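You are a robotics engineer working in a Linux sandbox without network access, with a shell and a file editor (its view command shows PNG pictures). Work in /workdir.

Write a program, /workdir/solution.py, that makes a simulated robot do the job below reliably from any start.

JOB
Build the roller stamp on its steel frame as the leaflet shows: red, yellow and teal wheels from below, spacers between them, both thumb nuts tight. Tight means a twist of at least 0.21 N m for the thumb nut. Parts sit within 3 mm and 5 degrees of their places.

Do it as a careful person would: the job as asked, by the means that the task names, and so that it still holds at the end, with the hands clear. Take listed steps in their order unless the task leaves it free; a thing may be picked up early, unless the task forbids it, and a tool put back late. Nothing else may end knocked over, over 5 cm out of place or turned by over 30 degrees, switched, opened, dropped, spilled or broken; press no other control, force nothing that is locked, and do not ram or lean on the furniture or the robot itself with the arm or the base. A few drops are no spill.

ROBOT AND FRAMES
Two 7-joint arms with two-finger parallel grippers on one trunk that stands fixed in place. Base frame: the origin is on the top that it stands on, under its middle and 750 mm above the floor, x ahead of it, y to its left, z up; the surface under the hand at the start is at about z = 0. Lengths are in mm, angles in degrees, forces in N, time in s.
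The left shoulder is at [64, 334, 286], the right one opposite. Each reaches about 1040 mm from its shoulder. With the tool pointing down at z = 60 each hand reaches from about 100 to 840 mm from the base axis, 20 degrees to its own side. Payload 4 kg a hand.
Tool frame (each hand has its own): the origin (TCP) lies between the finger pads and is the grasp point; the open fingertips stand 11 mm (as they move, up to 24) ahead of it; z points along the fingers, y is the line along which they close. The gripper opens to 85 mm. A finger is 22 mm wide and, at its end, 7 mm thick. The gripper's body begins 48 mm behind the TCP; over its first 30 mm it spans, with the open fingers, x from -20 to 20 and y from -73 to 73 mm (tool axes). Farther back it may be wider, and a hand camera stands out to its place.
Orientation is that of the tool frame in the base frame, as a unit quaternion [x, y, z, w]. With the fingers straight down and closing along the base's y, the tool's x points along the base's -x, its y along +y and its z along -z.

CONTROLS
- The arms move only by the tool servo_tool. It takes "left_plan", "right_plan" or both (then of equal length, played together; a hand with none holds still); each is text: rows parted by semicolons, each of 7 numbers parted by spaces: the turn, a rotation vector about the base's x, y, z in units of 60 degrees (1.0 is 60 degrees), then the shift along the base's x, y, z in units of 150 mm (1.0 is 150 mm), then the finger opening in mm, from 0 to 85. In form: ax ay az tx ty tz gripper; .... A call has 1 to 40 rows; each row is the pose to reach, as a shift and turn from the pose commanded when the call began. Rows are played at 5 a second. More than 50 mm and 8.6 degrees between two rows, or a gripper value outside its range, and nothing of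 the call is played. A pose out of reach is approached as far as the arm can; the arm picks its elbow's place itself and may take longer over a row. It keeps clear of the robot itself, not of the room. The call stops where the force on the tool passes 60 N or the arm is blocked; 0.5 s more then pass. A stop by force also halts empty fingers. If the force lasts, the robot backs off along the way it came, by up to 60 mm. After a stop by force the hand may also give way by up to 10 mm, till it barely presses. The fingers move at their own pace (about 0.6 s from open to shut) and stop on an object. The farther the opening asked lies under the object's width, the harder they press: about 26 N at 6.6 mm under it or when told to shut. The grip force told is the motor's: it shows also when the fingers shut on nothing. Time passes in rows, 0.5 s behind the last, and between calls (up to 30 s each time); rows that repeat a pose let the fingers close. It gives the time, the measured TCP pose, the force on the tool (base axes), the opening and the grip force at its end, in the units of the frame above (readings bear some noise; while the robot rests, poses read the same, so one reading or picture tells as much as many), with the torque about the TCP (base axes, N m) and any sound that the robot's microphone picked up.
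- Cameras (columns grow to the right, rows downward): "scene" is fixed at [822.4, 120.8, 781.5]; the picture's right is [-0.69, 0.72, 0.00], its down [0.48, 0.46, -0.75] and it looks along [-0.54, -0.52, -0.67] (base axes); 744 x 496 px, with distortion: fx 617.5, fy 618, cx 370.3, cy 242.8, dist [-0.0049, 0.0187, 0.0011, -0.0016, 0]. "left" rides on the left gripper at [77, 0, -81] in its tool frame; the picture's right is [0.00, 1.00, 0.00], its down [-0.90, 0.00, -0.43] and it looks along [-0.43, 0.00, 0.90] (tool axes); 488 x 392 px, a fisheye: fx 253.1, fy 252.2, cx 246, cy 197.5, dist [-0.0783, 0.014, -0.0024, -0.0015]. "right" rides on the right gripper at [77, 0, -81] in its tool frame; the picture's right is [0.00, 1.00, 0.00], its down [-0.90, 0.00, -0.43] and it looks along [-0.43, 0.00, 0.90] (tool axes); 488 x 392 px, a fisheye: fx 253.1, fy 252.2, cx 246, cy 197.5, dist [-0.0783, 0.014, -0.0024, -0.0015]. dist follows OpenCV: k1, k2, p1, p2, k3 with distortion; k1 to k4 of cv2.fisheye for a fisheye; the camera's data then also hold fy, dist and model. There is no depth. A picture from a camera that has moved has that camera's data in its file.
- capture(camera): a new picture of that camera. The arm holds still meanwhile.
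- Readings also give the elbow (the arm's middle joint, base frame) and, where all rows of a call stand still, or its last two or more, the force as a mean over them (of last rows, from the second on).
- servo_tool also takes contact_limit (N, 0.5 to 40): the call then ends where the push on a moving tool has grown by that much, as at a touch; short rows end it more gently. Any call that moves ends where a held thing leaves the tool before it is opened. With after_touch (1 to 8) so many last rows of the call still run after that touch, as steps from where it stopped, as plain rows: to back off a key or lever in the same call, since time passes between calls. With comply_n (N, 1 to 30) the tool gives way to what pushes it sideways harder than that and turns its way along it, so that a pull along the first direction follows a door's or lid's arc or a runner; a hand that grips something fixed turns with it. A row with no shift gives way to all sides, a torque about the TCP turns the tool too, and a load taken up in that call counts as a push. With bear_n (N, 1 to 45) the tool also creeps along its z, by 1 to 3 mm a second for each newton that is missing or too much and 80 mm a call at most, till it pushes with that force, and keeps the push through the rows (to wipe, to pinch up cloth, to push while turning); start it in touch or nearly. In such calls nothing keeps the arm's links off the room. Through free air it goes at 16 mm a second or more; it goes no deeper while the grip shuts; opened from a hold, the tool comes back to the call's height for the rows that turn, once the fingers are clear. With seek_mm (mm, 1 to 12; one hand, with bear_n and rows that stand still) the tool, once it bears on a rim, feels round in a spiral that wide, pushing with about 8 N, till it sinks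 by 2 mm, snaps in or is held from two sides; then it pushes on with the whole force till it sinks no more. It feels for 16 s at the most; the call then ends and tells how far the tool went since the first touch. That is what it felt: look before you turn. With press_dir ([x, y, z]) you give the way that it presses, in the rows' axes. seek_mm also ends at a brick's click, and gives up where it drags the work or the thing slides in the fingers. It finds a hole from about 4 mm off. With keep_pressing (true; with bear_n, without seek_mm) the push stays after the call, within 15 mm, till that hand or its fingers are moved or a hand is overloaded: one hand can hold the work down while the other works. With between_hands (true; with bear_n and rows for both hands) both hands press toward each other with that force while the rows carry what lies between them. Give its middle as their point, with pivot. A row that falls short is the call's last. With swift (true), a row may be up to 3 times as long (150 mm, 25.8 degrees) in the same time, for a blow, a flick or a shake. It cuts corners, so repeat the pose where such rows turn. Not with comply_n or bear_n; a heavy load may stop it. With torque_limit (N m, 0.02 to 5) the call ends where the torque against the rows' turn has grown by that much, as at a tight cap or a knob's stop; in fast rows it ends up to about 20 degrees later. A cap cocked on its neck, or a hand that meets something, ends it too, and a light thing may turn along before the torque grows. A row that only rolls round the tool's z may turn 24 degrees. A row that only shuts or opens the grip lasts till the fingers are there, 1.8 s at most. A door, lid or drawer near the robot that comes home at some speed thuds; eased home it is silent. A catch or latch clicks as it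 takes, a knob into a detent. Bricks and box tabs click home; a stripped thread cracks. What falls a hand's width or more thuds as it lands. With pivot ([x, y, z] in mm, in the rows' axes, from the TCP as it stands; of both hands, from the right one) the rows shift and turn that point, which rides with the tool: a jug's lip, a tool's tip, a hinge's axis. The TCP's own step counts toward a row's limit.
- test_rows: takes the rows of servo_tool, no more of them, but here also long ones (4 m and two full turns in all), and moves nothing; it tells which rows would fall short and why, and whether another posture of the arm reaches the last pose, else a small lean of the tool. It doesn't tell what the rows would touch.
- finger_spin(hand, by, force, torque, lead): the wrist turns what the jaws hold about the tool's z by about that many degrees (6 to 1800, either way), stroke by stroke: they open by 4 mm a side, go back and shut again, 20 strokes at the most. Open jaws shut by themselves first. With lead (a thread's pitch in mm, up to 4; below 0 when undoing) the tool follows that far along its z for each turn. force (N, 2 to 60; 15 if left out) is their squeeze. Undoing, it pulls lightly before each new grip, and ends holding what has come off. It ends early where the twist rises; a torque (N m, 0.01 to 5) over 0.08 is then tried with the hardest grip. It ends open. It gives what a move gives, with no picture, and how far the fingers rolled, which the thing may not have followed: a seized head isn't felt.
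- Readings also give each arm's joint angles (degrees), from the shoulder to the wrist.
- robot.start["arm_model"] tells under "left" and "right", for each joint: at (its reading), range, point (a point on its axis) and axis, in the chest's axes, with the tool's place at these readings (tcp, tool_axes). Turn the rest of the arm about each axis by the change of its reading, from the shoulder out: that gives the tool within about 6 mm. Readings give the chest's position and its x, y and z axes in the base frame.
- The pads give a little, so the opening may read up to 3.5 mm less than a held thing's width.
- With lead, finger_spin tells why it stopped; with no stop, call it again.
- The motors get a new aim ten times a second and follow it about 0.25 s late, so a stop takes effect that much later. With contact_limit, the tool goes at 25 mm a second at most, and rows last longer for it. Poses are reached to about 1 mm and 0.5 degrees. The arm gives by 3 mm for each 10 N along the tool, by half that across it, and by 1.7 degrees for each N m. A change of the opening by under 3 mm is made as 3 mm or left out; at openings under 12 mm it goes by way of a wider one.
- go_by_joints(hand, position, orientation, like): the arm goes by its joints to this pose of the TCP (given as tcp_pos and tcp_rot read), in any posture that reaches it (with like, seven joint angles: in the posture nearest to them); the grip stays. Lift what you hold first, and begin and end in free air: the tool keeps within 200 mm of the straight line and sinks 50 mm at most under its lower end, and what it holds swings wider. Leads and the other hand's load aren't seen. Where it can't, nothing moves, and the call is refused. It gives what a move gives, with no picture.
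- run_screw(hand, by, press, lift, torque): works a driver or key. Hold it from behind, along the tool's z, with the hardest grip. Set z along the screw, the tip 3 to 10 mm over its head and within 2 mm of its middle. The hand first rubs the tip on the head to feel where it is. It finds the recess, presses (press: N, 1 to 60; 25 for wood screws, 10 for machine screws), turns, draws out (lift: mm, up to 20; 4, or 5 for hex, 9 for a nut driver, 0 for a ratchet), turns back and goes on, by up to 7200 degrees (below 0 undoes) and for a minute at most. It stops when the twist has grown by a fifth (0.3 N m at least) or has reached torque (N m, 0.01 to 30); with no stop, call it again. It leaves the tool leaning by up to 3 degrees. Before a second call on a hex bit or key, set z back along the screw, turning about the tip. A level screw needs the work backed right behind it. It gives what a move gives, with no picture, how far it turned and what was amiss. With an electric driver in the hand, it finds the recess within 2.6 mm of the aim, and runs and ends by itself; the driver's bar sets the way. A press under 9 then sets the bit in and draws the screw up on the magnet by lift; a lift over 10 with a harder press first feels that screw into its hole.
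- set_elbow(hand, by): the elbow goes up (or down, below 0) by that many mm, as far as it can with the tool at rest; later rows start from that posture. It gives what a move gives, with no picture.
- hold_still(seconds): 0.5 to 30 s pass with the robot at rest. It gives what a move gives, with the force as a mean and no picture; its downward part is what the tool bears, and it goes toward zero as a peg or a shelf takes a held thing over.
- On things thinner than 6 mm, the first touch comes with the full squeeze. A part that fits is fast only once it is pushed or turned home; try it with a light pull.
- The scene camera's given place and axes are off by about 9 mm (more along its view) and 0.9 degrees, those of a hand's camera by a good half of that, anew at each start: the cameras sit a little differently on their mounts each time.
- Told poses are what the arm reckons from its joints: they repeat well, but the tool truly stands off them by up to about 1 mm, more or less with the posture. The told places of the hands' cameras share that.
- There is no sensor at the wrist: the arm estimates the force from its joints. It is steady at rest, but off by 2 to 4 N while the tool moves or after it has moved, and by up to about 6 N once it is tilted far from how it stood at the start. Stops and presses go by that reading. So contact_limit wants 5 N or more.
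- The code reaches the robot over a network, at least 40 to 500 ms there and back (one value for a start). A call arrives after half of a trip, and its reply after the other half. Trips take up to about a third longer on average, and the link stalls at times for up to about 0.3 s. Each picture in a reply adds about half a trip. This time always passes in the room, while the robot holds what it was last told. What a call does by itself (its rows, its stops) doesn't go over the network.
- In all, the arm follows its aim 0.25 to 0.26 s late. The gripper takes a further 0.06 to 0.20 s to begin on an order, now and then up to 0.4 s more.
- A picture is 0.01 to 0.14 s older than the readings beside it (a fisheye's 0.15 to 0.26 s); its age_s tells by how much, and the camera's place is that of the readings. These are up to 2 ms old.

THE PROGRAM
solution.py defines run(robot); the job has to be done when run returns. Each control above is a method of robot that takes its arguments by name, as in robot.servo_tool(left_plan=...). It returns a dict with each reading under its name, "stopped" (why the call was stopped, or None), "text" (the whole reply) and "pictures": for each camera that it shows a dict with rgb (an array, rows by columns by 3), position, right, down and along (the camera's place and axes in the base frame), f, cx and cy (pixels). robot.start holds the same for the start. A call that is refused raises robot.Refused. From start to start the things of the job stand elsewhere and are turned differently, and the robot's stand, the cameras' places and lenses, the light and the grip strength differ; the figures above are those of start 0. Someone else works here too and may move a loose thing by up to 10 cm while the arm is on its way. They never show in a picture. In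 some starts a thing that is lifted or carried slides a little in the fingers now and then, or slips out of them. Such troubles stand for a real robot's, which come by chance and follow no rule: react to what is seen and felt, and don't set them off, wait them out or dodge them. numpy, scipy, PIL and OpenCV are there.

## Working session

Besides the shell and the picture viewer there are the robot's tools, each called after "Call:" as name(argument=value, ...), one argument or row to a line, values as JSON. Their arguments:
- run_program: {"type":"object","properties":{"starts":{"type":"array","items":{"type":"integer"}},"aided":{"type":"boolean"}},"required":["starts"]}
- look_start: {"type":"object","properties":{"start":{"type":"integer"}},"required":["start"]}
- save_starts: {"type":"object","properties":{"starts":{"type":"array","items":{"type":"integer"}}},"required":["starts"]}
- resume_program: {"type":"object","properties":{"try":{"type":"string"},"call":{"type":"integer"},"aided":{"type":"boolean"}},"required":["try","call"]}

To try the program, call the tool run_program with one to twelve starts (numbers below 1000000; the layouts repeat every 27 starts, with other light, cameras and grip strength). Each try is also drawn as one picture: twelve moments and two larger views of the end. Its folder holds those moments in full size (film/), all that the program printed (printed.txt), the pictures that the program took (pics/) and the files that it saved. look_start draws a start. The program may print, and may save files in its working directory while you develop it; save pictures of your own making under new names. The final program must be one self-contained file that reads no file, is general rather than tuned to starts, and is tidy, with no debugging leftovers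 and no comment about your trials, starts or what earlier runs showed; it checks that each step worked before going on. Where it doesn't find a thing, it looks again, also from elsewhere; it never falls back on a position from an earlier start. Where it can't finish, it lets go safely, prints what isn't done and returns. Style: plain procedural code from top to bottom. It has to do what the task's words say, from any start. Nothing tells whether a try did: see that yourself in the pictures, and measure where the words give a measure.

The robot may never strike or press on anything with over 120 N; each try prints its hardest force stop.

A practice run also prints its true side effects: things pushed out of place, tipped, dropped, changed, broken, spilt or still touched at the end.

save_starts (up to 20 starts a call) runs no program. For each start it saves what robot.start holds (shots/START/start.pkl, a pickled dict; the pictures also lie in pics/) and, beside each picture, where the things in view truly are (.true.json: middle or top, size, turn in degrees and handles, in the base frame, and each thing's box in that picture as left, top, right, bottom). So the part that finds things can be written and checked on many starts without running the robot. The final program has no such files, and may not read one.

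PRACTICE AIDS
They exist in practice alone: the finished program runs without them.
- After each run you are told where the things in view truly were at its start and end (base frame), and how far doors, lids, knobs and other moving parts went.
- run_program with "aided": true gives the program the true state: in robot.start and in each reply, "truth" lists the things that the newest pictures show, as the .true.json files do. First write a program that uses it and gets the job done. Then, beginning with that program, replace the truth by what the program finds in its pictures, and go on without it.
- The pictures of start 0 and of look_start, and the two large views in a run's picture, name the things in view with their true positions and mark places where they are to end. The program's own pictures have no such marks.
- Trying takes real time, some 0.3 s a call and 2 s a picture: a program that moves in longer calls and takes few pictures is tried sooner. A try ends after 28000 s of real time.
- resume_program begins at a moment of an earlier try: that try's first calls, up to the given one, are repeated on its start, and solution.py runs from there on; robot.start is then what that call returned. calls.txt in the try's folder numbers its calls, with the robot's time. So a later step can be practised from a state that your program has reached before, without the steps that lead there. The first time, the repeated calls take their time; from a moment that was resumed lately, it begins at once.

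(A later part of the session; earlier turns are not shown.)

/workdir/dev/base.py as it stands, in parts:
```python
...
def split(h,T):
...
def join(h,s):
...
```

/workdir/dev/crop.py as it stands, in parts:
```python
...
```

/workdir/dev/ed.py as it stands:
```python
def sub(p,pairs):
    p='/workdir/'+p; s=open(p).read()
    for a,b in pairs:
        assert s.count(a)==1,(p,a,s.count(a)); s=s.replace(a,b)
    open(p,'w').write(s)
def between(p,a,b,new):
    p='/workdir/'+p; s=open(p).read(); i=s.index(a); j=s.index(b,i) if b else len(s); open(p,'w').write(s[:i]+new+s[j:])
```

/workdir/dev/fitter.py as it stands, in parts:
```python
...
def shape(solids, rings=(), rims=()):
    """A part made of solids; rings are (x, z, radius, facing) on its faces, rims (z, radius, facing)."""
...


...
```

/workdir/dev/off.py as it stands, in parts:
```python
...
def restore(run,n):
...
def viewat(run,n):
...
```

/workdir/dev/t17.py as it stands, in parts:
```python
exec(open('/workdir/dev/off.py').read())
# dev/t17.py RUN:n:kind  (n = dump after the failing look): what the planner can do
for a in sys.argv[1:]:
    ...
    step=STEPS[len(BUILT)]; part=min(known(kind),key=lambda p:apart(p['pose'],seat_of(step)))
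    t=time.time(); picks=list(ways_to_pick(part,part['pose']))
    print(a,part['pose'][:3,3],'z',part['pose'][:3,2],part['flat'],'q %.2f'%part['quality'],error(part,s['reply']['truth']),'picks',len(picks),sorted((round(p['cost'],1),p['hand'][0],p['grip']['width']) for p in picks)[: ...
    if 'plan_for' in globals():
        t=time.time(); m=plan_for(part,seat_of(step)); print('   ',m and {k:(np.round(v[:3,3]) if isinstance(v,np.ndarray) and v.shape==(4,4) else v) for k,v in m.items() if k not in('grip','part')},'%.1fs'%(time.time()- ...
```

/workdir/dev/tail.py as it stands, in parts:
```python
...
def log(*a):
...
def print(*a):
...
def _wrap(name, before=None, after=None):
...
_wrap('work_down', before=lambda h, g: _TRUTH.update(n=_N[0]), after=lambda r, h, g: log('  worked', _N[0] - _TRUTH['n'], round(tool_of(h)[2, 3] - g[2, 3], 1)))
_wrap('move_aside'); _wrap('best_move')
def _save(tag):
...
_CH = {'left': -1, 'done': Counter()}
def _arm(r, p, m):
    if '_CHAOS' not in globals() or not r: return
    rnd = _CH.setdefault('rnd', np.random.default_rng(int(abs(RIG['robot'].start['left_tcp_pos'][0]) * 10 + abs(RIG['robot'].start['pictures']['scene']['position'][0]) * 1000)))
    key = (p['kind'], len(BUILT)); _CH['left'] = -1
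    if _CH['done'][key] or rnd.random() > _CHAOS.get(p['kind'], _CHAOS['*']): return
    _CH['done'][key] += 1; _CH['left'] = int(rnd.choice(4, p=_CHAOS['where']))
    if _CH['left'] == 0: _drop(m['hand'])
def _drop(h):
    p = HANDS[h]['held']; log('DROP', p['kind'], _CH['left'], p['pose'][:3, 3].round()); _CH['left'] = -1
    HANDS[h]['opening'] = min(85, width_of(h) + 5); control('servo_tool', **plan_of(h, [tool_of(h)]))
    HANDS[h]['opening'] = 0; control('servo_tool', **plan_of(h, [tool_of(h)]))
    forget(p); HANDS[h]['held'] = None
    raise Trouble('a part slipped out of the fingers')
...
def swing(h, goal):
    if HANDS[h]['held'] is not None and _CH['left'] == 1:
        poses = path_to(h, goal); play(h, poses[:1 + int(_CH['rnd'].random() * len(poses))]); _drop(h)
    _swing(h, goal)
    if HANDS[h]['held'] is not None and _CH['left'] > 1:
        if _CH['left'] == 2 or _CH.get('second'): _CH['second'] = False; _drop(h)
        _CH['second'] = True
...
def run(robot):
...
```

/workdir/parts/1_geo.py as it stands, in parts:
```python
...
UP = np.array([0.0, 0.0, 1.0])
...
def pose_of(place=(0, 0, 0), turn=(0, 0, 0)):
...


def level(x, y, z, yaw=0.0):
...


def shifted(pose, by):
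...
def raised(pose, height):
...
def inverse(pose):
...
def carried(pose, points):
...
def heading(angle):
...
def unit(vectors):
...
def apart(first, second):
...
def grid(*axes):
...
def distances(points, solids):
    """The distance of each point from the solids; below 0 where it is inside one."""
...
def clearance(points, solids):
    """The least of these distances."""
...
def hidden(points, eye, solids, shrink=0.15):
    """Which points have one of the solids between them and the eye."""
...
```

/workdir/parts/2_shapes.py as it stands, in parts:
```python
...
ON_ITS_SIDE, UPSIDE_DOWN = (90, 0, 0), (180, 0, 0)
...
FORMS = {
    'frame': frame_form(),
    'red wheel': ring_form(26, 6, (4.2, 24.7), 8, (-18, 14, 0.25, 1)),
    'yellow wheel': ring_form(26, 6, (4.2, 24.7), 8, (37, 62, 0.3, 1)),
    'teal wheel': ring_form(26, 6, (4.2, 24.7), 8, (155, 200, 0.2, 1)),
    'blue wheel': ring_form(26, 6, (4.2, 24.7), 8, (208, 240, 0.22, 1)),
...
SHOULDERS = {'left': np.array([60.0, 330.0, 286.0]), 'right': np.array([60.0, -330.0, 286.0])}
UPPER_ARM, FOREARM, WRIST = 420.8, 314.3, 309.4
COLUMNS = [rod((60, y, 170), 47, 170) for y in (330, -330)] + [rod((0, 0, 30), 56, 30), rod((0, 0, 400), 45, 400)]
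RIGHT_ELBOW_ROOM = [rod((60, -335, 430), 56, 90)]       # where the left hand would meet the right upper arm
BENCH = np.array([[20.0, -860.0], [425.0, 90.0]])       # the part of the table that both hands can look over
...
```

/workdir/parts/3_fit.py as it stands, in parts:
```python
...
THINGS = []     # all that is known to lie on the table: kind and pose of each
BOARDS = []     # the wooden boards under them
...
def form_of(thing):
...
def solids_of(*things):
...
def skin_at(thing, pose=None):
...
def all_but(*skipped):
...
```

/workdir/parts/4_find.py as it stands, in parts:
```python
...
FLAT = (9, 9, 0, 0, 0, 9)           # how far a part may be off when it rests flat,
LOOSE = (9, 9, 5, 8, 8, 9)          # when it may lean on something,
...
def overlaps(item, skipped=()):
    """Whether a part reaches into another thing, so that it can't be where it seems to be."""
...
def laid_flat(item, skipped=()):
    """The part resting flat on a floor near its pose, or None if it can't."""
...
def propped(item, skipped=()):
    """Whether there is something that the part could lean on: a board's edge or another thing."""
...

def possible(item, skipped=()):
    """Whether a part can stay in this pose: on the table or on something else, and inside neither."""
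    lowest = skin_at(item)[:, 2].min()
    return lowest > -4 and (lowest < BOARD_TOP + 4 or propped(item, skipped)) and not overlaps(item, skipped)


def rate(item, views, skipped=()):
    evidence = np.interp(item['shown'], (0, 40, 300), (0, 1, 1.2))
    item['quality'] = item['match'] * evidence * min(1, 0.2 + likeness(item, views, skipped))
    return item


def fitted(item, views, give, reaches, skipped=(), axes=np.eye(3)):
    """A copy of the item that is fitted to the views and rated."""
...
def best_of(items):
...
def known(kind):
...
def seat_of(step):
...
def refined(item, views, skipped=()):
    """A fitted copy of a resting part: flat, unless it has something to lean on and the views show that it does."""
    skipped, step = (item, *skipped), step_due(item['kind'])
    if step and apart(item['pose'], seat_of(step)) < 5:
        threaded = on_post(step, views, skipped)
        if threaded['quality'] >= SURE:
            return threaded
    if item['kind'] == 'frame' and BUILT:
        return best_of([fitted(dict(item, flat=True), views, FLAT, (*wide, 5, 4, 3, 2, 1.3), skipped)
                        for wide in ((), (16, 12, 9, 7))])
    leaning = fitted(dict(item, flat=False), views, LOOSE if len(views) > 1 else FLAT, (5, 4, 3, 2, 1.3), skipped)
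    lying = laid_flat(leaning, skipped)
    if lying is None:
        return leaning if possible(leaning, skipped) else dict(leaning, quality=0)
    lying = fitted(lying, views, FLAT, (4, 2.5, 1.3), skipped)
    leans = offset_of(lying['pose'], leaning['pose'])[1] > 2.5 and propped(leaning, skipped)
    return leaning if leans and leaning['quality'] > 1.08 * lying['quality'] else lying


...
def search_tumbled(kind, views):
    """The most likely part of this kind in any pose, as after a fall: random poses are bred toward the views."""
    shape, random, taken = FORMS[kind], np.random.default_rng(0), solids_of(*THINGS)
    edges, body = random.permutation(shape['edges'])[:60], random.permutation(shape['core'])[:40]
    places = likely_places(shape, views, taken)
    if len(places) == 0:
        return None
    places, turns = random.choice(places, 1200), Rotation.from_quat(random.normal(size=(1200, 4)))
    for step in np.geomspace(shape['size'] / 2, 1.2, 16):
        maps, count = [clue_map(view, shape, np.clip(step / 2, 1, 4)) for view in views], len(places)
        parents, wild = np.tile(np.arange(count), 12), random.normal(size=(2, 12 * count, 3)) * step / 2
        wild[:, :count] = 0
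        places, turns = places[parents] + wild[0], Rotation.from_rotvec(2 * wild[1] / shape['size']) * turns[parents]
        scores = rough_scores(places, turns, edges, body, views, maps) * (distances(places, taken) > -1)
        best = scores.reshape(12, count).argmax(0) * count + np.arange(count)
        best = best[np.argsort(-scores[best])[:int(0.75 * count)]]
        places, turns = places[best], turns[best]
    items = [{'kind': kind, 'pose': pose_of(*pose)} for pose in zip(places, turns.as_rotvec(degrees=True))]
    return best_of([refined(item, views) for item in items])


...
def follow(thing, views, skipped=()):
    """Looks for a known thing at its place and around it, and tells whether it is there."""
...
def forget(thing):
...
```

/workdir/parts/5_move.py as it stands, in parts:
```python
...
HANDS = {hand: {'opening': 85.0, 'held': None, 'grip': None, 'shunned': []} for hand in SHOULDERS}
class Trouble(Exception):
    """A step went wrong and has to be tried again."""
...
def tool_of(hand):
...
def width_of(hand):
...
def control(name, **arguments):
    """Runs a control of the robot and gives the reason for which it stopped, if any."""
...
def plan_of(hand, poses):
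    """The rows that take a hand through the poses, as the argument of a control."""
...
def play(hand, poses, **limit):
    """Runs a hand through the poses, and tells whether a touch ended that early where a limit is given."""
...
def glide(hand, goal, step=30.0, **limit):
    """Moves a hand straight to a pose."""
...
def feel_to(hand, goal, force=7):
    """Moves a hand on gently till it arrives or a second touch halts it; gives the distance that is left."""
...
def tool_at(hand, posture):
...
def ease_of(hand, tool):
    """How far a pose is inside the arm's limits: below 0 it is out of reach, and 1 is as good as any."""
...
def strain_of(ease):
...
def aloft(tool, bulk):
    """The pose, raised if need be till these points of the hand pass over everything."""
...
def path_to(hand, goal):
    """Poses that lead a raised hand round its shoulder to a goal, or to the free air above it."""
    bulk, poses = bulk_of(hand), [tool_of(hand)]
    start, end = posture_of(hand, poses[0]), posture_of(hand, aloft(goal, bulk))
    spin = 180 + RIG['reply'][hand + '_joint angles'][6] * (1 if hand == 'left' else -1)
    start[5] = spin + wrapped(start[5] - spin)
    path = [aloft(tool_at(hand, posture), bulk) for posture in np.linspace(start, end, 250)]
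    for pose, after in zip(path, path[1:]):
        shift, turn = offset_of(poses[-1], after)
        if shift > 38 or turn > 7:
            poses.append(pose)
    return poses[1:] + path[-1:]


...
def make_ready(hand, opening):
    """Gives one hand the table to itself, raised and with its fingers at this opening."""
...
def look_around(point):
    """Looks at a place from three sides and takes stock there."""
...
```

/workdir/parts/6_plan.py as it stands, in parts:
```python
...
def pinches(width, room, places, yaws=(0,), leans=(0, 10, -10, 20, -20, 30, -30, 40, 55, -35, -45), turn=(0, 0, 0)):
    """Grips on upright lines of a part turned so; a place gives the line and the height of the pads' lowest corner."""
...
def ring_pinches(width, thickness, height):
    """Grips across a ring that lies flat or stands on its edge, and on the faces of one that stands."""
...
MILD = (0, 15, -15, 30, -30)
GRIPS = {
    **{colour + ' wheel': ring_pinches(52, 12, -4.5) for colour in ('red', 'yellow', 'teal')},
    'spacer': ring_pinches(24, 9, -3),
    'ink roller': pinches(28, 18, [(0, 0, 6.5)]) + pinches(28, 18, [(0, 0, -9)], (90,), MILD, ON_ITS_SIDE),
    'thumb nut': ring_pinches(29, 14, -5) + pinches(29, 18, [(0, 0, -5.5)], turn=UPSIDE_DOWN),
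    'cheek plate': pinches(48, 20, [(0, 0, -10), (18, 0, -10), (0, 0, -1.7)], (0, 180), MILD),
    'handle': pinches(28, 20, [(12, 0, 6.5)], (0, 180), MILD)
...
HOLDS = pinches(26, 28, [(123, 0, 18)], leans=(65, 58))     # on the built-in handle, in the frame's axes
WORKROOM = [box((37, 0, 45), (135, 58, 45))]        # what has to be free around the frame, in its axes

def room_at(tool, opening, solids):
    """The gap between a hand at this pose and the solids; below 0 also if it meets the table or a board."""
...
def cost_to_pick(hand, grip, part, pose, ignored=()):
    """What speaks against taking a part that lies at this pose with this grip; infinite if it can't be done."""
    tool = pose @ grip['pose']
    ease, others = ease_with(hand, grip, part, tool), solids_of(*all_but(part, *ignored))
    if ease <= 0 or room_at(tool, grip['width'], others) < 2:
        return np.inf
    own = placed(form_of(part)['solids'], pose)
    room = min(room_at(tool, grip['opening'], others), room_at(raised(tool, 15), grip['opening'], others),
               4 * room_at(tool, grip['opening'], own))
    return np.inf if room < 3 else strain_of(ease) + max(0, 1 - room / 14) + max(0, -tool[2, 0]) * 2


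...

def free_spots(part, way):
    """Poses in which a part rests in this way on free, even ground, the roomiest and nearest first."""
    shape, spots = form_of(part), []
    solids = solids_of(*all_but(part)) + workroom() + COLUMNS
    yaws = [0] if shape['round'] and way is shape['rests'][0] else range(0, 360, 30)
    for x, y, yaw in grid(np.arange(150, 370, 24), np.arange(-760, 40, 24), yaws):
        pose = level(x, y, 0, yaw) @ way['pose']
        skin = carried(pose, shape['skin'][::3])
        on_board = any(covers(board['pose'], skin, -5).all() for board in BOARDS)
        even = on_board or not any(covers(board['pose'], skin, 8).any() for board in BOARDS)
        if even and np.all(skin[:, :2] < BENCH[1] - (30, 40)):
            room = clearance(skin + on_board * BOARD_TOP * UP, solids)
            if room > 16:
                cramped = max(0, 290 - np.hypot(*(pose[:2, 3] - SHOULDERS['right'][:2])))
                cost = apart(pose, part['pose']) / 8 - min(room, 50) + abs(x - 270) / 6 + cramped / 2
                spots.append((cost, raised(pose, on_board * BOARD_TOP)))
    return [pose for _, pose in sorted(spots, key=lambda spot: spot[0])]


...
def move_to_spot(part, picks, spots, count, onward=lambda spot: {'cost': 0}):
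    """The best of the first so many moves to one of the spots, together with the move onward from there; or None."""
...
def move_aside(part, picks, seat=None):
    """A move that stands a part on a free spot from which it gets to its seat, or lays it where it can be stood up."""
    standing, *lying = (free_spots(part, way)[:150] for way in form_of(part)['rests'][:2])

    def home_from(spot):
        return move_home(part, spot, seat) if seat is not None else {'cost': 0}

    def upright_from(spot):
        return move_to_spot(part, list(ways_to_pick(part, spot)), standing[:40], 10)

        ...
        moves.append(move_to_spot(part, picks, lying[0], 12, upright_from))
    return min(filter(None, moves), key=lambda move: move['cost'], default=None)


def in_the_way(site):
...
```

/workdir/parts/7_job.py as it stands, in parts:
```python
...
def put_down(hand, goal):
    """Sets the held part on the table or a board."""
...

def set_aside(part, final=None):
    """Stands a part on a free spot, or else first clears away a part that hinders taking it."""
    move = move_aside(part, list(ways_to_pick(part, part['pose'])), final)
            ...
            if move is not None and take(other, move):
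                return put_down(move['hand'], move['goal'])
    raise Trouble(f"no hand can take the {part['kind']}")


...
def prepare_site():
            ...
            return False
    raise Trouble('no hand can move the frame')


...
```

```bash
cd /workdir && cat > /tmp/e4.py <<'EOF'
exec(open('/workdir/dev/ed.py').read())
between('parts/4_find.py','def possible','def rate','')
sub('parts/4_find.py',[
("""    leaning = fitted(dict(item, flat=False), views, LOOSE if len(views) > 1 else FLAT, (5, 4, 3, 2, 1.3), skipped)
    lying = laid_flat(leaning, skipped)
    if lying is None:
        return leaning if possible(leaning, skipped) else dict(leaning, quality=0)
""","""    poses = [item['pose']] + [item['pose'] @ pose_of((0, 0, 5), UPSIDE_DOWN)] * (item['kind'] == 'thumb nut')
    leaning = best_of([fitted(dict(item, flat=False, pose=pose), views, LOOSE if len(views) > 1 else FLAT,
                              (5, 4, 3, 2, 1.3), skipped) for pose in poses])
    lying = laid_flat(leaning, skipped)
    if lying is None:
        possible = skin_at(leaning)[:, 2].min() > -4 and not overlaps(leaning, skipped)
        return dict(leaning, quality=leaning['quality'] * possible * (1 if propped(leaning, skipped) else 0.7))
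"""),
("""    shape, random, taken = FORMS[kind], np.random.default_rng(0), solids_of(*THINGS)
""","""    shape, random, taken = FORMS[kind], np.random.default_rng(), solids_of(*THINGS)
"""),
])
sub('parts/5_move.py',[
("""    path = [aloft(tool_at(hand, posture), bulk) for posture in np.linspace(start, end, 250)]
    for pose""","""    bulge = np.outer(np.sin(np.linspace(0, np.pi, 25)) ** 2, (0, 1, 0, 0, 0, 0)) ** 0.25
    routes = [np.linspace(start, end, 25) + bow * bulge for bow in (0, -50, 50, -100, 100)]
    route = max(routes, key=lambda route: min(25, *(clearance(carried(tool_at(hand, posture), bulk[::3]), COLUMNS)
                                                    for posture in route)))
    postures = np.concatenate([np.linspace(a, b, 10, endpoint=False) for a, b in zip(route, route[1:])] + [route[-1:]])
    path = [aloft(tool_at(hand, posture), bulk) for posture in postures]
    for pose"""),
("""Poses that lead a raised hand round its shoulder to a goal, or to the free air above it.""",
 """Poses that lead a raised hand round its shoulder and past the columns to a goal, or to the air above it."""),
])
sub('parts/6_plan.py',[
("""    return pinches(width, 18, [(0, 0, height)]) + pinches(width, 18, [(0, 0, -8)], (90, 270), MILD, ON_ITS_SIDE) \\
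        + pinches(thickness, 18, [(0, 0, max(-6, width / 2 - 20))], (0, 180), MILD, ON_ITS_SIDE)
""","""    return pinches(width, 18, [(0, 0, height)]) + pinches(width, 18, [(0, 0, -8)], (90, 270), MILD, ON_ITS_SIDE) \\
        + pinches(thickness, 18, [(0, 0, max(-6, width / 2 - 20))], (0, 180), MILD, ON_ITS_SIDE)


def also_shallow(grips):
    \"\"\"These grips, and as a last resort each of them less deep.\"\"\"
    return grips + [dict(grip, pose=grip['pose'] @ pose_of((0, 0, -3.5)), cost=grip['cost'] + 2.1) for grip in grips]
"""),
("""    **{colour + ' wheel': ring_pinches(52, 12, -4.5) for colour in ('red', 'yellow', 'teal')},
    'spacer': ring_pinches(24, 9, -3),""","""    **{colour + ' wheel': also_shallow(ring_pinches(52, 12, -4.5)) for colour in ('red', 'yellow', 'teal')},
    'spacer': also_shallow(ring_pinches(24, 9, -3)),"""),
("""    'thumb nut': ring_pinches(29, 14, -5) + pinches(29, 18, [(0, 0, -5.5)], turn=UPSIDE_DOWN),
    'cheek plate': pinches(48, 20, [(0, 0, -10), (18, 0, -10), (0, 0, -1.7)], (0, 180), MILD),""",
"""    'thumb nut': also_shallow(ring_pinches(29, 14, -5) + pinches(29, 18, [(0, 0, -5.5)], turn=UPSIDE_DOWN)),
    'cheek plate': pinches(48, 20, [(0, 0, -10), (18, 0, -10), *[(x, 0, -1.7) for x in (0, 18, -18, 34, -34)]],
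                           (0, 180), MILD),"""),
("""WORKROOM = [box""","""PUSHES = pinches(0, 0, [(-18, 0, 1.5), (-18, 0, 5)], range(0, 360, 90), MILD)       # behind a part, to push it along x
WORKROOM = [box"""),
("""    return np.inf if room < 3 else strain_of(ease) + max(0, 1 - room / 14) + max(0, -tool[2, 0]) * 2
""","""    if room < 3:
        return np.inf
    unseen = hidden(skin_at(part, pose)[::4], carried(raised(tool, 25), CAMERA), others).mean()
    return strain_of(ease) + max(0, 1 - room / 14) + max(0, -tool[2, 0]) * 2 + 5 * unseen ** 2
"""),
("""def free_spots(part, way):
    \"\"\"Poses in which a part rests in this way on free, even ground, the roomiest and nearest first.\"\"\"""",
"""def awkwardness(pose):
    \"\"\"How far a place is off the middle of the bench or too close to the right arm's column.\"\"\"
    return abs(pose[0, 3] - 270) / 6 + max(0, 290 - np.hypot(*(pose[:2, 3] - SHOULDERS['right'][:2]))) / 2


def free_spots(part, way):
    \"\"\"Poses in which a part rests in this way on free, even ground: the best ones, then a choice of the others.\"\"\""""),
("""    yaws = [0] if shape['round'] and way is shape['rests'][0] else range(0, 360, 30)""",
"""    yaws = [0] if shape['round'] and abs(way['pose'][2, 2]) > 0.5 else range(0, 360, 30)"""),
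("""                cramped = max(0, 290 - np.hypot(*(pose[:2, 3] - SHOULDERS['right'][:2])))
                cost = apart(pose, part['pose']) / 8 - min(room, 50) + abs(x - 270) / 6 + cramped / 2
""","""                cost = apart(pose, part['pose']) / 8 - min(room, 50) + awkwardness(pose)
"""),
("""    return [pose for _, pose in sorted(spots, key=lambda spot: spot[0])]
""","""    spots = [pose for _, pose in sorted(spots, key=lambda spot: spot[0])]
    return spots[:70] + spots[70::len(spots) // 80 + 1]
"""),
("""    \"\"\"A move that stands a part on a free spot from which it gets to its seat, or lays it where it can be stood up.\"\"\"
    standing, *lying = (free_spots(part, way)[:150] for way in form_of(part)['rests'][:2])
""","""    \"\"\"A move that stands a part where it gets to its seat, or lays it where it can be stood up, or into the open.\"\"\"
    standing, *lying = (free_spots(part, way) for way in form_of(part)['rests'])
"""),
("""    return min(filter(None, moves), key=lambda move: move['cost'], default=None)

""","""    for spots in (standing, *lying) if not any(moves) else ():
        moves.append(move_to_spot(part, picks, [spot for spot in spots if apart(spot, part['pose']) > 60], 4))
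    return min(filter(None, moves), key=lambda move: move['cost'], default=None)


def push_aside(part):
    \"\"\"A hand and the poses between which its shut fingers slide a part farther into the open; or None.\"\"\"
    skin, others = skin_at(part), solids_of(*all_but(part))
    walls, options = others + COLUMNS + solids_of(*BOARDS) * int(skin[:, 2].min() < 5), []
    gap, foot = min(3, clearance(skin, walls) - 2), (*skin[:, :2].mean(0), max(0, skin[:, 2].min()))
    for length, angle in grid((35, 60, 100), np.arange(0, 360, 10)):
        swept = skin + np.linspace(0, length, 12)[:, None, None] * heading(angle)
        end = shifted(part['pose'], length * heading(angle))
        if clearance(swept.reshape(-1, 3), walls) > gap and np.all(end[:2, 3] < BENCH[1] - 35):
            room = np.minimum(distances(swept[-1], walls), 35).mean()
            options.append((length / 30 + awkwardness(end) / 4 - room, length, angle))
    for _, length, angle in sorted(options):
        local = carried(inverse(level(*foot, angle)), skin)
        behind = level(*foot, angle) @ pose_of((local[np.abs(local[:, 1]) < 12, 0].min(), 0, 0))
        for push in sorted(PUSHES, key=lambda push: push['cost']):
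            start = behind @ push['pose']
            path = [raised(start, 25)] + [shifted(start, s * heading(angle)) for s in np.linspace(0, length + 10, 8)]
            hands = [hand for hand in HANDS if min(ease_of(hand, tool) for tool in (path[0], start, path[-1])) > 0.1]
            if hands and room_at(start, 0, solids_of(part)) > 1 and all(room_at(tool, 0, others) > 2 for tool in path):
                return hands[-1], start, path[-1]
    return None

"""),
])
sub('parts/2_shapes.py',[("UPPER_ARM, FOREARM, WRIST = 420.8, 314.3, 309.4\n","UPPER_ARM, FOREARM, WRIST = 420.8, 314.3, 309.4\nCAMERA = (77, 0, -81)       # in the tool's axes\n")])
sub('parts/7_job.py',[
("""def set_aside(part, final=None):
    \"\"\"Stands a part on a free spot, or else first clears away a part that hinders taking it.\"\"\"""",
"""def push_free(part):
    \"\"\"Slides a part that no hand can take out into the open, and looks where it has got to.\"\"\"
    push = push_aside(part)
    if push is None:
        raise Trouble(f"no hand can take the {part['kind']}")
    hand, start, end = push
    make_ready(hand, 0)
    swing(hand, start)
    if feel_to(hand, start) > 2:
        raise Trouble(f"the hand met something on its way to the {part['kind']}")
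    glide(hand, end, step=5, contact_limit=15)
    glide(hand, shifted(tool_of(hand), 4 * unit((start - end)[:3, 3])))
    forget(part)
    look_around(end[:3, 3] + 30 * unit((end - start)[:3, 3]))


def set_aside(part, final=None):
    \"\"\"Stands a part on a free spot, or else first clears away a part that hinders taking it, or pushes it free.\"\"\""""),
("""                return put_down(move['hand'], move['goal'])
    raise Trouble(f"no hand can take the {part['kind']}")
""","""                return put_down(move['hand'], move['goal'])
    push_free(part)
"""),
("""    raise Trouble('no hand can move the frame')
""","""    set_aside(frame)
    return False
"""),
])
sub('dev/tail.py',[("_wrap('move_aside');","_wrap('push_aside', after=lambda r, p: log('PUSH', p['kind'], r and (r[0], r[1][:3, 3].round(), r[2][:3, 3].round())))\n_wrap('move_aside');")])
sub('dev/ev',[("w[2] in('NOTICED',","w[2] in('PUSH','NOTICED',")])
s=open('dev/t17.py').read(); s=s[:s.index("    if 'plan_for'")]+'''    t=time.time(); m=move_aside(part,picks,seat_of(step))
    if m: print('    move',m['hand'],'%.1f'%m['cost'],m['goal'][:3,3],m['goal'][:3,2],'%.1fs'%(time.time()-t))
    p=push_aside(part); print('    push',p and (p[0],p[1][:3,3],p[2][:3,3],p[1][:3,2]),'%.1fs'%(time.time()-t))
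'''
s=s.replace("    t=time.time(); picks","    caps=[int(l.split()[0]) for l in open(run+'/calls.txt') if l.split()[-1]=='capture']; follow(part,[viewat(run,c) for c in [c for c in caps if c<=n][-3:]])\n    t=time.time(); picks").replace("round(p['cost'],1)","round(float(p['cost']),1)")
open('dev/t17.py','w').write(s)
EOF
python3 /tmp/e4.py; dev/mk chaos; python3 dev/t17.py "029_start54:652:cheek plate" "029_start55:534:cheek plate" "029_start59:725:thumb nut" "029_start60:911:thumb nut" "029_start61:650:cheek plate" "029_start62:937:thumb nut" "029_start65:524:ink roller"
```

```text
029_start54:652:cheek plate [ 322.96 -397.99   83.8 ] z [-0.99  0.15  0.02] False q 0.54 [  -0.04    1.01    0.8  -179.87   -1.26] picks 0 [] 0.0s
    push ('left', array([ 322.96, -298.85,   89.86]), array([ 322.96, -343.85,   89.86]), array([-0.  , -0.5 , -0.87])) 2.1s
029_start55:534:cheek plate [ 271.75 -342.99    3.  ] z [-0. -0.  1.] True q 0.77 [-0.25  0.01  0.    0.41  0.  ] picks 0 [] 0.1s
    push ('left', array([ 287.89, -251.45,   25.16]), array([ 275.74, -320.39,   25.16]), array([ 0., -0., -1.])) 1.0s
029_start59:725:thumb nut [ 248.3  -353.87    7.  ] z [ 0.  0. -1.] True q 0.92 [ 0.3  -0.87  0.    0.    0.  ] picks 19 [(0.7, 'l', 29), (1.5, 'l', 29), (1.6, 'l', 29), (1.7, 'l', 29)] 1.0s
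    move left 10.4 [ 318.  -112.    22.7] [-0.87 -0.5   0.  ] 11.6s
    push ('right', array([ 247.01, -320.97,   30.7 ]), array([ 254.82, -365.28,   30.7 ]), array([-0.25, -0.04, -0.97])) 11.7s
029_start60:911:thumb nut [ 303.66 -263.82    8.47] z [-0.24  0.18  0.96] False q 0.98 [ 0.66  0.18 -0.53  0.    0.22] picks 0 [] 0.6s
    push None 5.4s
029_start61:650:cheek plate [ 269.98 -220.78    9.69] z [-0.01 -0.1   1.  ] False q 0.78 [-0.02 -0.78 -0.31 -0.36  0.51] picks 0 [] 0.1s
    push None 2.3s
029_start62:937:thumb nut [ 399.29 -102.52   13.52] z [-0.53  0.05 -0.85] False q 0.89 [ 0.29 -0.52  0.52  0.    0.85] picks 44 [(0.7, 'l', 29), (0.7, 'l', 29), (1.0, 'l', 29), (1.0, 'r', 29)] 1.0s
    move right 7.9 [270.  -88.   22.7] [ 0. -1.  0.] 22.7s
    push None 22.7s
029_start65:524:ink roller [ 137.11 -328.81   13.85] z [ 0.98 -0.21  0.  ] True q 0.82 [ 0.11  1.19  0.85  0.   -0.  ] picks 1 [(3.7, 'l', 28)] 0.1s
    move left 9.5 [ 222.   -232.     13.85] [ 1. -0.  0.] 5.3s
    push ('left', array([ 132.09, -288.18,   27.49]), array([ 169.71, -391.55,   27.49]), array([-0.47, -0.17, -0.87])) 6.1s
```

```bash
cd /workdir && cat > /tmp/e5.py <<'EOF'
exec(open('/workdir/dev/ed.py').read())
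sub('parts/6_plan.py',[
("""    gap, foot = min(3, clearance(skin, walls) - 2), (*skin[:, :2].mean(0), max(0, skin[:, 2].min()))
""","""    gap = min(3, clearance(skin, walls) - 2)
"""),
("""        local = carried(inverse(level(*foot, angle)), skin)
        behind = level(*foot, angle) @ pose_of((local[np.abs(local[:, 1]) < 12, 0].min(), 0, 0))
""","""        line = level(*skin[:, :2].mean(0), 0, angle)
        x, _, z = min_rear(carried(inverse(line), skin))
        behind = line @ pose_of((x, 0, z))
""".replace("""        x, _, z = min_rear(carried(inverse(line), skin))
        behind = line @ pose_of((x, 0, z))
""","""        x, y, z = carried(inverse(line), skin).T
        rear = x[np.abs(y) < 12].min()
        behind = line @ pose_of((rear, 0, max(0, z[(np.abs(y) < 12) & (x < rear + 14)].min())))
""")])
EOF
python3 /tmp/e5.py; python3 dev/t17.py  "029_start61:650:cheek plate"; cat > /tmp/t.py <<'EOF'
exec(open('/workdir/dev/off.py').read())
s=restore('runs/029_start60',915); part=known('thumb nut'); part=min(part,key=lambda p:p['pose'][1,3]); print(part['pose'][:3,3],[b['pose'][:3,3] for b in BOARDS])
skin, others = skin_at(part), solids_of(*all_but(part))
walls = others + COLUMNS + solids_of(*BOARDS); gap=min(3,clearance(skin,walls)-2); print(gap)
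for angle in range(0,360,10):
    swept = skin + np.linspace(0, 35, 12)[:, None, None] * heading(angle); c=clearance(swept.reshape(-1,3),walls)
    if c<gap: continue
    line = level(*skin[:, :2].mean(0), 0, angle); x, y, z = carried(inverse(line), skin).T
    rear = x[np.abs(y) < 12].min(); behind = line @ pose_of((rear, 0, max(0, z[(np.abs(y) < 12) & (x < rear + 14)].min())))
    r=[(min(room_at(t,0,others) for t in [raised(behind@p['pose'],25)]+[shifted(behind@p['pose'],s*heading(angle)) for s in np.linspace(0,45,8)])) for p in PUSHES]
    print(angle,round(c,1),behind[:3,3],np.round(max(r),1),np.argmax(r))
EOF
python3 /tmp/t.py; python3 dev/crop.py 300 3 029_start60:907:303,-264,9:70 029_start60:909:303,-264,9:70 029_start60:911:303,-264,9:70
```

```text
029_start61:650:cheek plate [ 269.98 -220.78    9.69] z [-0.01 -0.1   1.  ] False q 0.78 [-0.02 -0.78 -0.31 -0.36  0.51] picks 0 [] 0.1s
    push None 3.0s
[ 303.54 -263.76    8.29] [array([240.46, -77.58,   4.  ]), array([ 259.55, -581.41,    4.  ])]
-2.63887738079168
30 -1.9 [ 290.23 -271.34    0.  ] -7.9 6
40 -1.2 [ 292.07 -273.25    0.  ] -6.7 6
50 -0.6 [ 293.99 -274.98    0.  ] -4.8 28
60 -0.6 [ 296.11 -276.41    0.  ] -2.5 28
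70 -0.6 [ 298.39 -277.61    0.  ] 0.3 28
80 -0.6 [ 300.88 -278.3     0.31] -0.5 28
90 -0.6 [ 303.45 -278.51    0.31] -2.1 28
100 -0.6 [ 306.03 -278.32    0.31] -9.0 8
110 -0.6 [ 308.5  -277.55    0.31] -13.9 28
120 -0.6 [ 310.86 -276.53    1.46] -13.7 23
130 -0.6 [ 312.89 -274.94    1.46] -13.6 23
140 -0.6 [ 314.78 -273.2     1.46] -13.7 3
150 -0.6 [ 316.15 -271.03    1.02] -13.6 18
160 -0.6 [ 317.38 -268.77    1.02] -12.7 7
170 -0.6 [ 317.91 -266.25    1.02] -9.6 27
180 -0.6 [ 318.33 -263.7     1.02] -5.8 27
190 -0.6 [ 317.9  -261.15    0.  ] -7.1 36
200 -0.6 [ 317.45 -258.61    0.  ] -6.8 15
210 -0.6 [ 316.15 -256.37    0.  ] -10.7 15
220 -0.7 [ 314.79 -254.19    0.  ] -10.6 26
230 -1.1 [ 312.82 -252.53    0.  ] -11.1 7
240 -1.8 [ 310.92 -250.77    0.  ] -11.0 9
250 -2.0 [ 308.63 -249.47    0.  ] -5.7 38
260 -2.4 [ 306.12 -248.57    0.  ] -2.4 38  File "/tmp/e5.py", line 16
    """)])
        ^
SyntaxError: closing parenthesis ']' does not match opening parenthesis '(' on line 6
```

View /workdir/dev/m1.png

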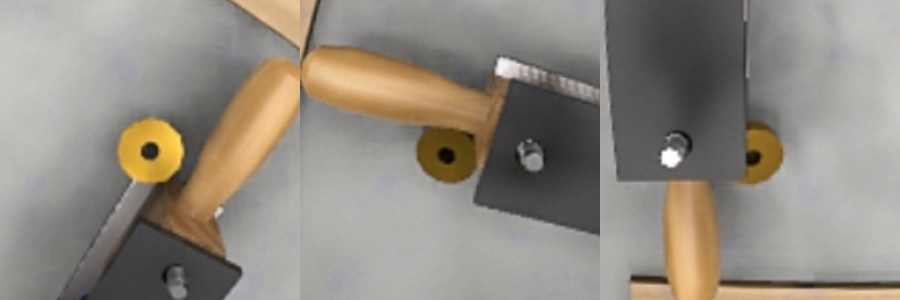

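```bash
cd /workdir && cat > /tmp/e5.py <<'EOF'
exec(open('/workdir/dev/ed.py').read())
sub('parts/6_plan.py',[
("""    gap, foot = min(3, clearance(skin, walls) - 2), (*skin[:, :2].mean(0), max(0, skin[:, 2].min()))
""","""    gap = min(3, clearance(skin, walls) - 2)
"""),
("""        local = carried(inverse(level(*foot, angle)), skin)
        behind = level(*foot, angle) @ pose_of((local[np.abs(local[:, 1]) < 12, 0].min(), 0, 0))
""","""        line = level(*skin[:, :2].mean(0), 0, angle)
        x, y, z = carried(inverse(line), skin).T
        rear = x[np.abs(y) < 12].min()
        behind = line @ pose_of((rear, 0, max(0, z[(np.abs(y) < 12) & (x < rear + 14)].min())))
"""),
("""PUSHES = pinches(0, 0, [(-18, 0, 1.5), (-18, 0, 5)], range(0, 360, 90), MILD)       # behind a part, to push it along x
""","""PUSHES = pinches(0, 0, [(-18, y, z) for y in (0, 8, -8) for z in (1.5, 7)], range(0, 360, 90), (0, 20, -20, 40, -40))
"""),
("all(room_at(tool, 0, others) > 2 for tool in path)","all(room_at(tool, 0, others) > 2 for tool in path)"),
("""            hands = [hand for hand in HANDS if min(ease_of(hand, tool) for tool in (path[0], start, path[-1])) > 0.1]
            if hands and room_at(start, 0, solids_of(part)) > 1 and all(room_at(tool, 0, others) > 2 for tool in path):
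                return hands[-1], start, path[-1]
""","""            free = all(room_at(tool, 0, others) > 2 for tool in path) and room_at(start, 0, solids_of(part)) > 1
            for hand in ('right', 'left') if free else ():
                if all(ease_of(hand, tool) > 0.1 for tool in (path[0], start, path[-1])):
                    return hand, start, path[-1]
"""),
])
EOF
python3 /tmp/e5.py; python3 dev/t17.py  "029_start61:650:cheek plate" "029_start60:911:thumb nut" "029_start55:534:cheek plate"
```

```text
029_start61:650:cheek plate [ 269.98 -220.78    9.69] z [-0.01 -0.1   1.  ] False q 0.78 [-0.02 -0.78 -0.31 -0.36  0.51] picks 0 [] 0.1s
    push ('left', array([ 279.97, -129.54,   45.43]), array([ 260.87, -237.87,   45.43]), array([ 0.34, -0.06, -0.94])) 1.0s
029_start60:911:thumb nut [ 303.66 -263.82    8.47] z [-0.24  0.18  0.96] False q 0.98 [ 0.66  0.18 -0.53  0.    0.22] picks 0 [] 0.9s
    push ('left', array([ 284.07, -293.66,   27.87]), array([ 291.88, -249.34,   27.87]), array([ 0.34, -0.06, -0.94])) 9.1s
029_start55:534:cheek plate [ 271.75 -342.99    3.  ] z [-0. -0.  1.] True q 0.77 [-0.25  0.01  0.    0.41  0.  ] picks 0 [] 0.1s
    push ('left', array([ 290.7 , -249.98,   27.5 ]), array([ 266.76, -315.76,   27.5 ]), array([ 0.32, -0.12, -0.94])) 1.2s
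```

```bash
cd /workdir && cat > /tmp/e6.py <<'EOF'
exec(open('/workdir/dev/ed.py').read())
sub('dev/tail.py',[("""        poses = path_to(h, goal); play(h, poses[:1 + int(_CH['rnd'].random() * len(poses))]); _drop(h)
""","""        poses = path_to(h, goal)[:22]; k = int(_CH['rnd'].random() * len(poses)); rows = plan_of(h, poses[:k + 4])[h + '_plan'].split(';')
        rows = [r if i < k else r.rsplit(' ', 1)[0] + ' %.1f' % min(85, width_of(h) + 5) for i, r in enumerate(rows)]
        control('servo_tool', **{h + '_plan': ';'.join(rows)}); _drop(h)
"""),("HANDS[h]['opening'] = min(85, width_of(h) + 5); control","HANDS[h]['opening'] = min(85, max(width_of(h) + 5, 15)); control"),
("* 1000)))","* 1000) + _CHAOS.get('seed', 0)))")])
s=open('dev/ev').read().replace("    print(run.split('start')[1],'|','; '.join(out))","""    l='; '.join(out); l=re.sub(r'; \\d+:!slip\\((\\w+)\\)',r'(\\1)',l); l=re.sub(r'!Giving up, as (.*?)\\. Not done[^;]*',r'GAVE UP \\1',l).replace('is not to be seen where it was','unseen')
    out=[];seen={}
    for x in l.split('; '):
        k=re.sub(r'[\\d. -]+','',x); seen[k]=seen.get(k,0)+1
        if 'DROP' in x or seen[k]<=2: out.append(x)
    l='; '.join(out); l=re.sub(r'\\d+:DROP\\d\\(\\w+\\); (?=\\d+:DROP|real)','.',l)
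    print(run.split('start')[1],'|',l)""").replace("if c>2.5:","if c>6:")
open('dev/ev','w').write(s)
EOF
python3 /tmp/e6.py; dev/mk chaos "{'*': 1.0, 'frame': 0.3, 'where': [0.3, 0.4, 0.15, 0.15], 'seed': 1}"; dev/ev 029_start60
```

```text
60 | 40:put handleL; 41:DROP1(handleL); 71:put handleR; 100:put frameL; 101:DROP1(frameL); 125:SURVEY []; 144:put frameL; 172:DROP3(redR); 200:put redR; 259:DROP3(spacerR); 321:NOTHREAD spacerR; 353:DROP1(yellowR); 366:tumbled tilt 88.9 q 0.73; 371:!the yellow wheel unseen(yellowR); 384:!the yellow wheel unseen(yellowR); 437:put yellowR; 440:slid yellowR -0.5/0.0/-0°; 460:put yellowR; ..644:DROP3(rollerR); 673:put rollerR; 675:slid rollerR -1.9/-0.0/0°; 675:GRIPERR [ 1.  -0.2 -2.9]; 726:DROP1(handleR); 748:put handleR; 811:DROP3(plateR); 840:put plateR; 897:DROP2(nutR); 911:!no hand can take the thumb nut(nutR); 919:!no hand can take the thumb nut(nutR); 1007:GAVE UP it keeps going wrong; real 1382 cpu 280
```

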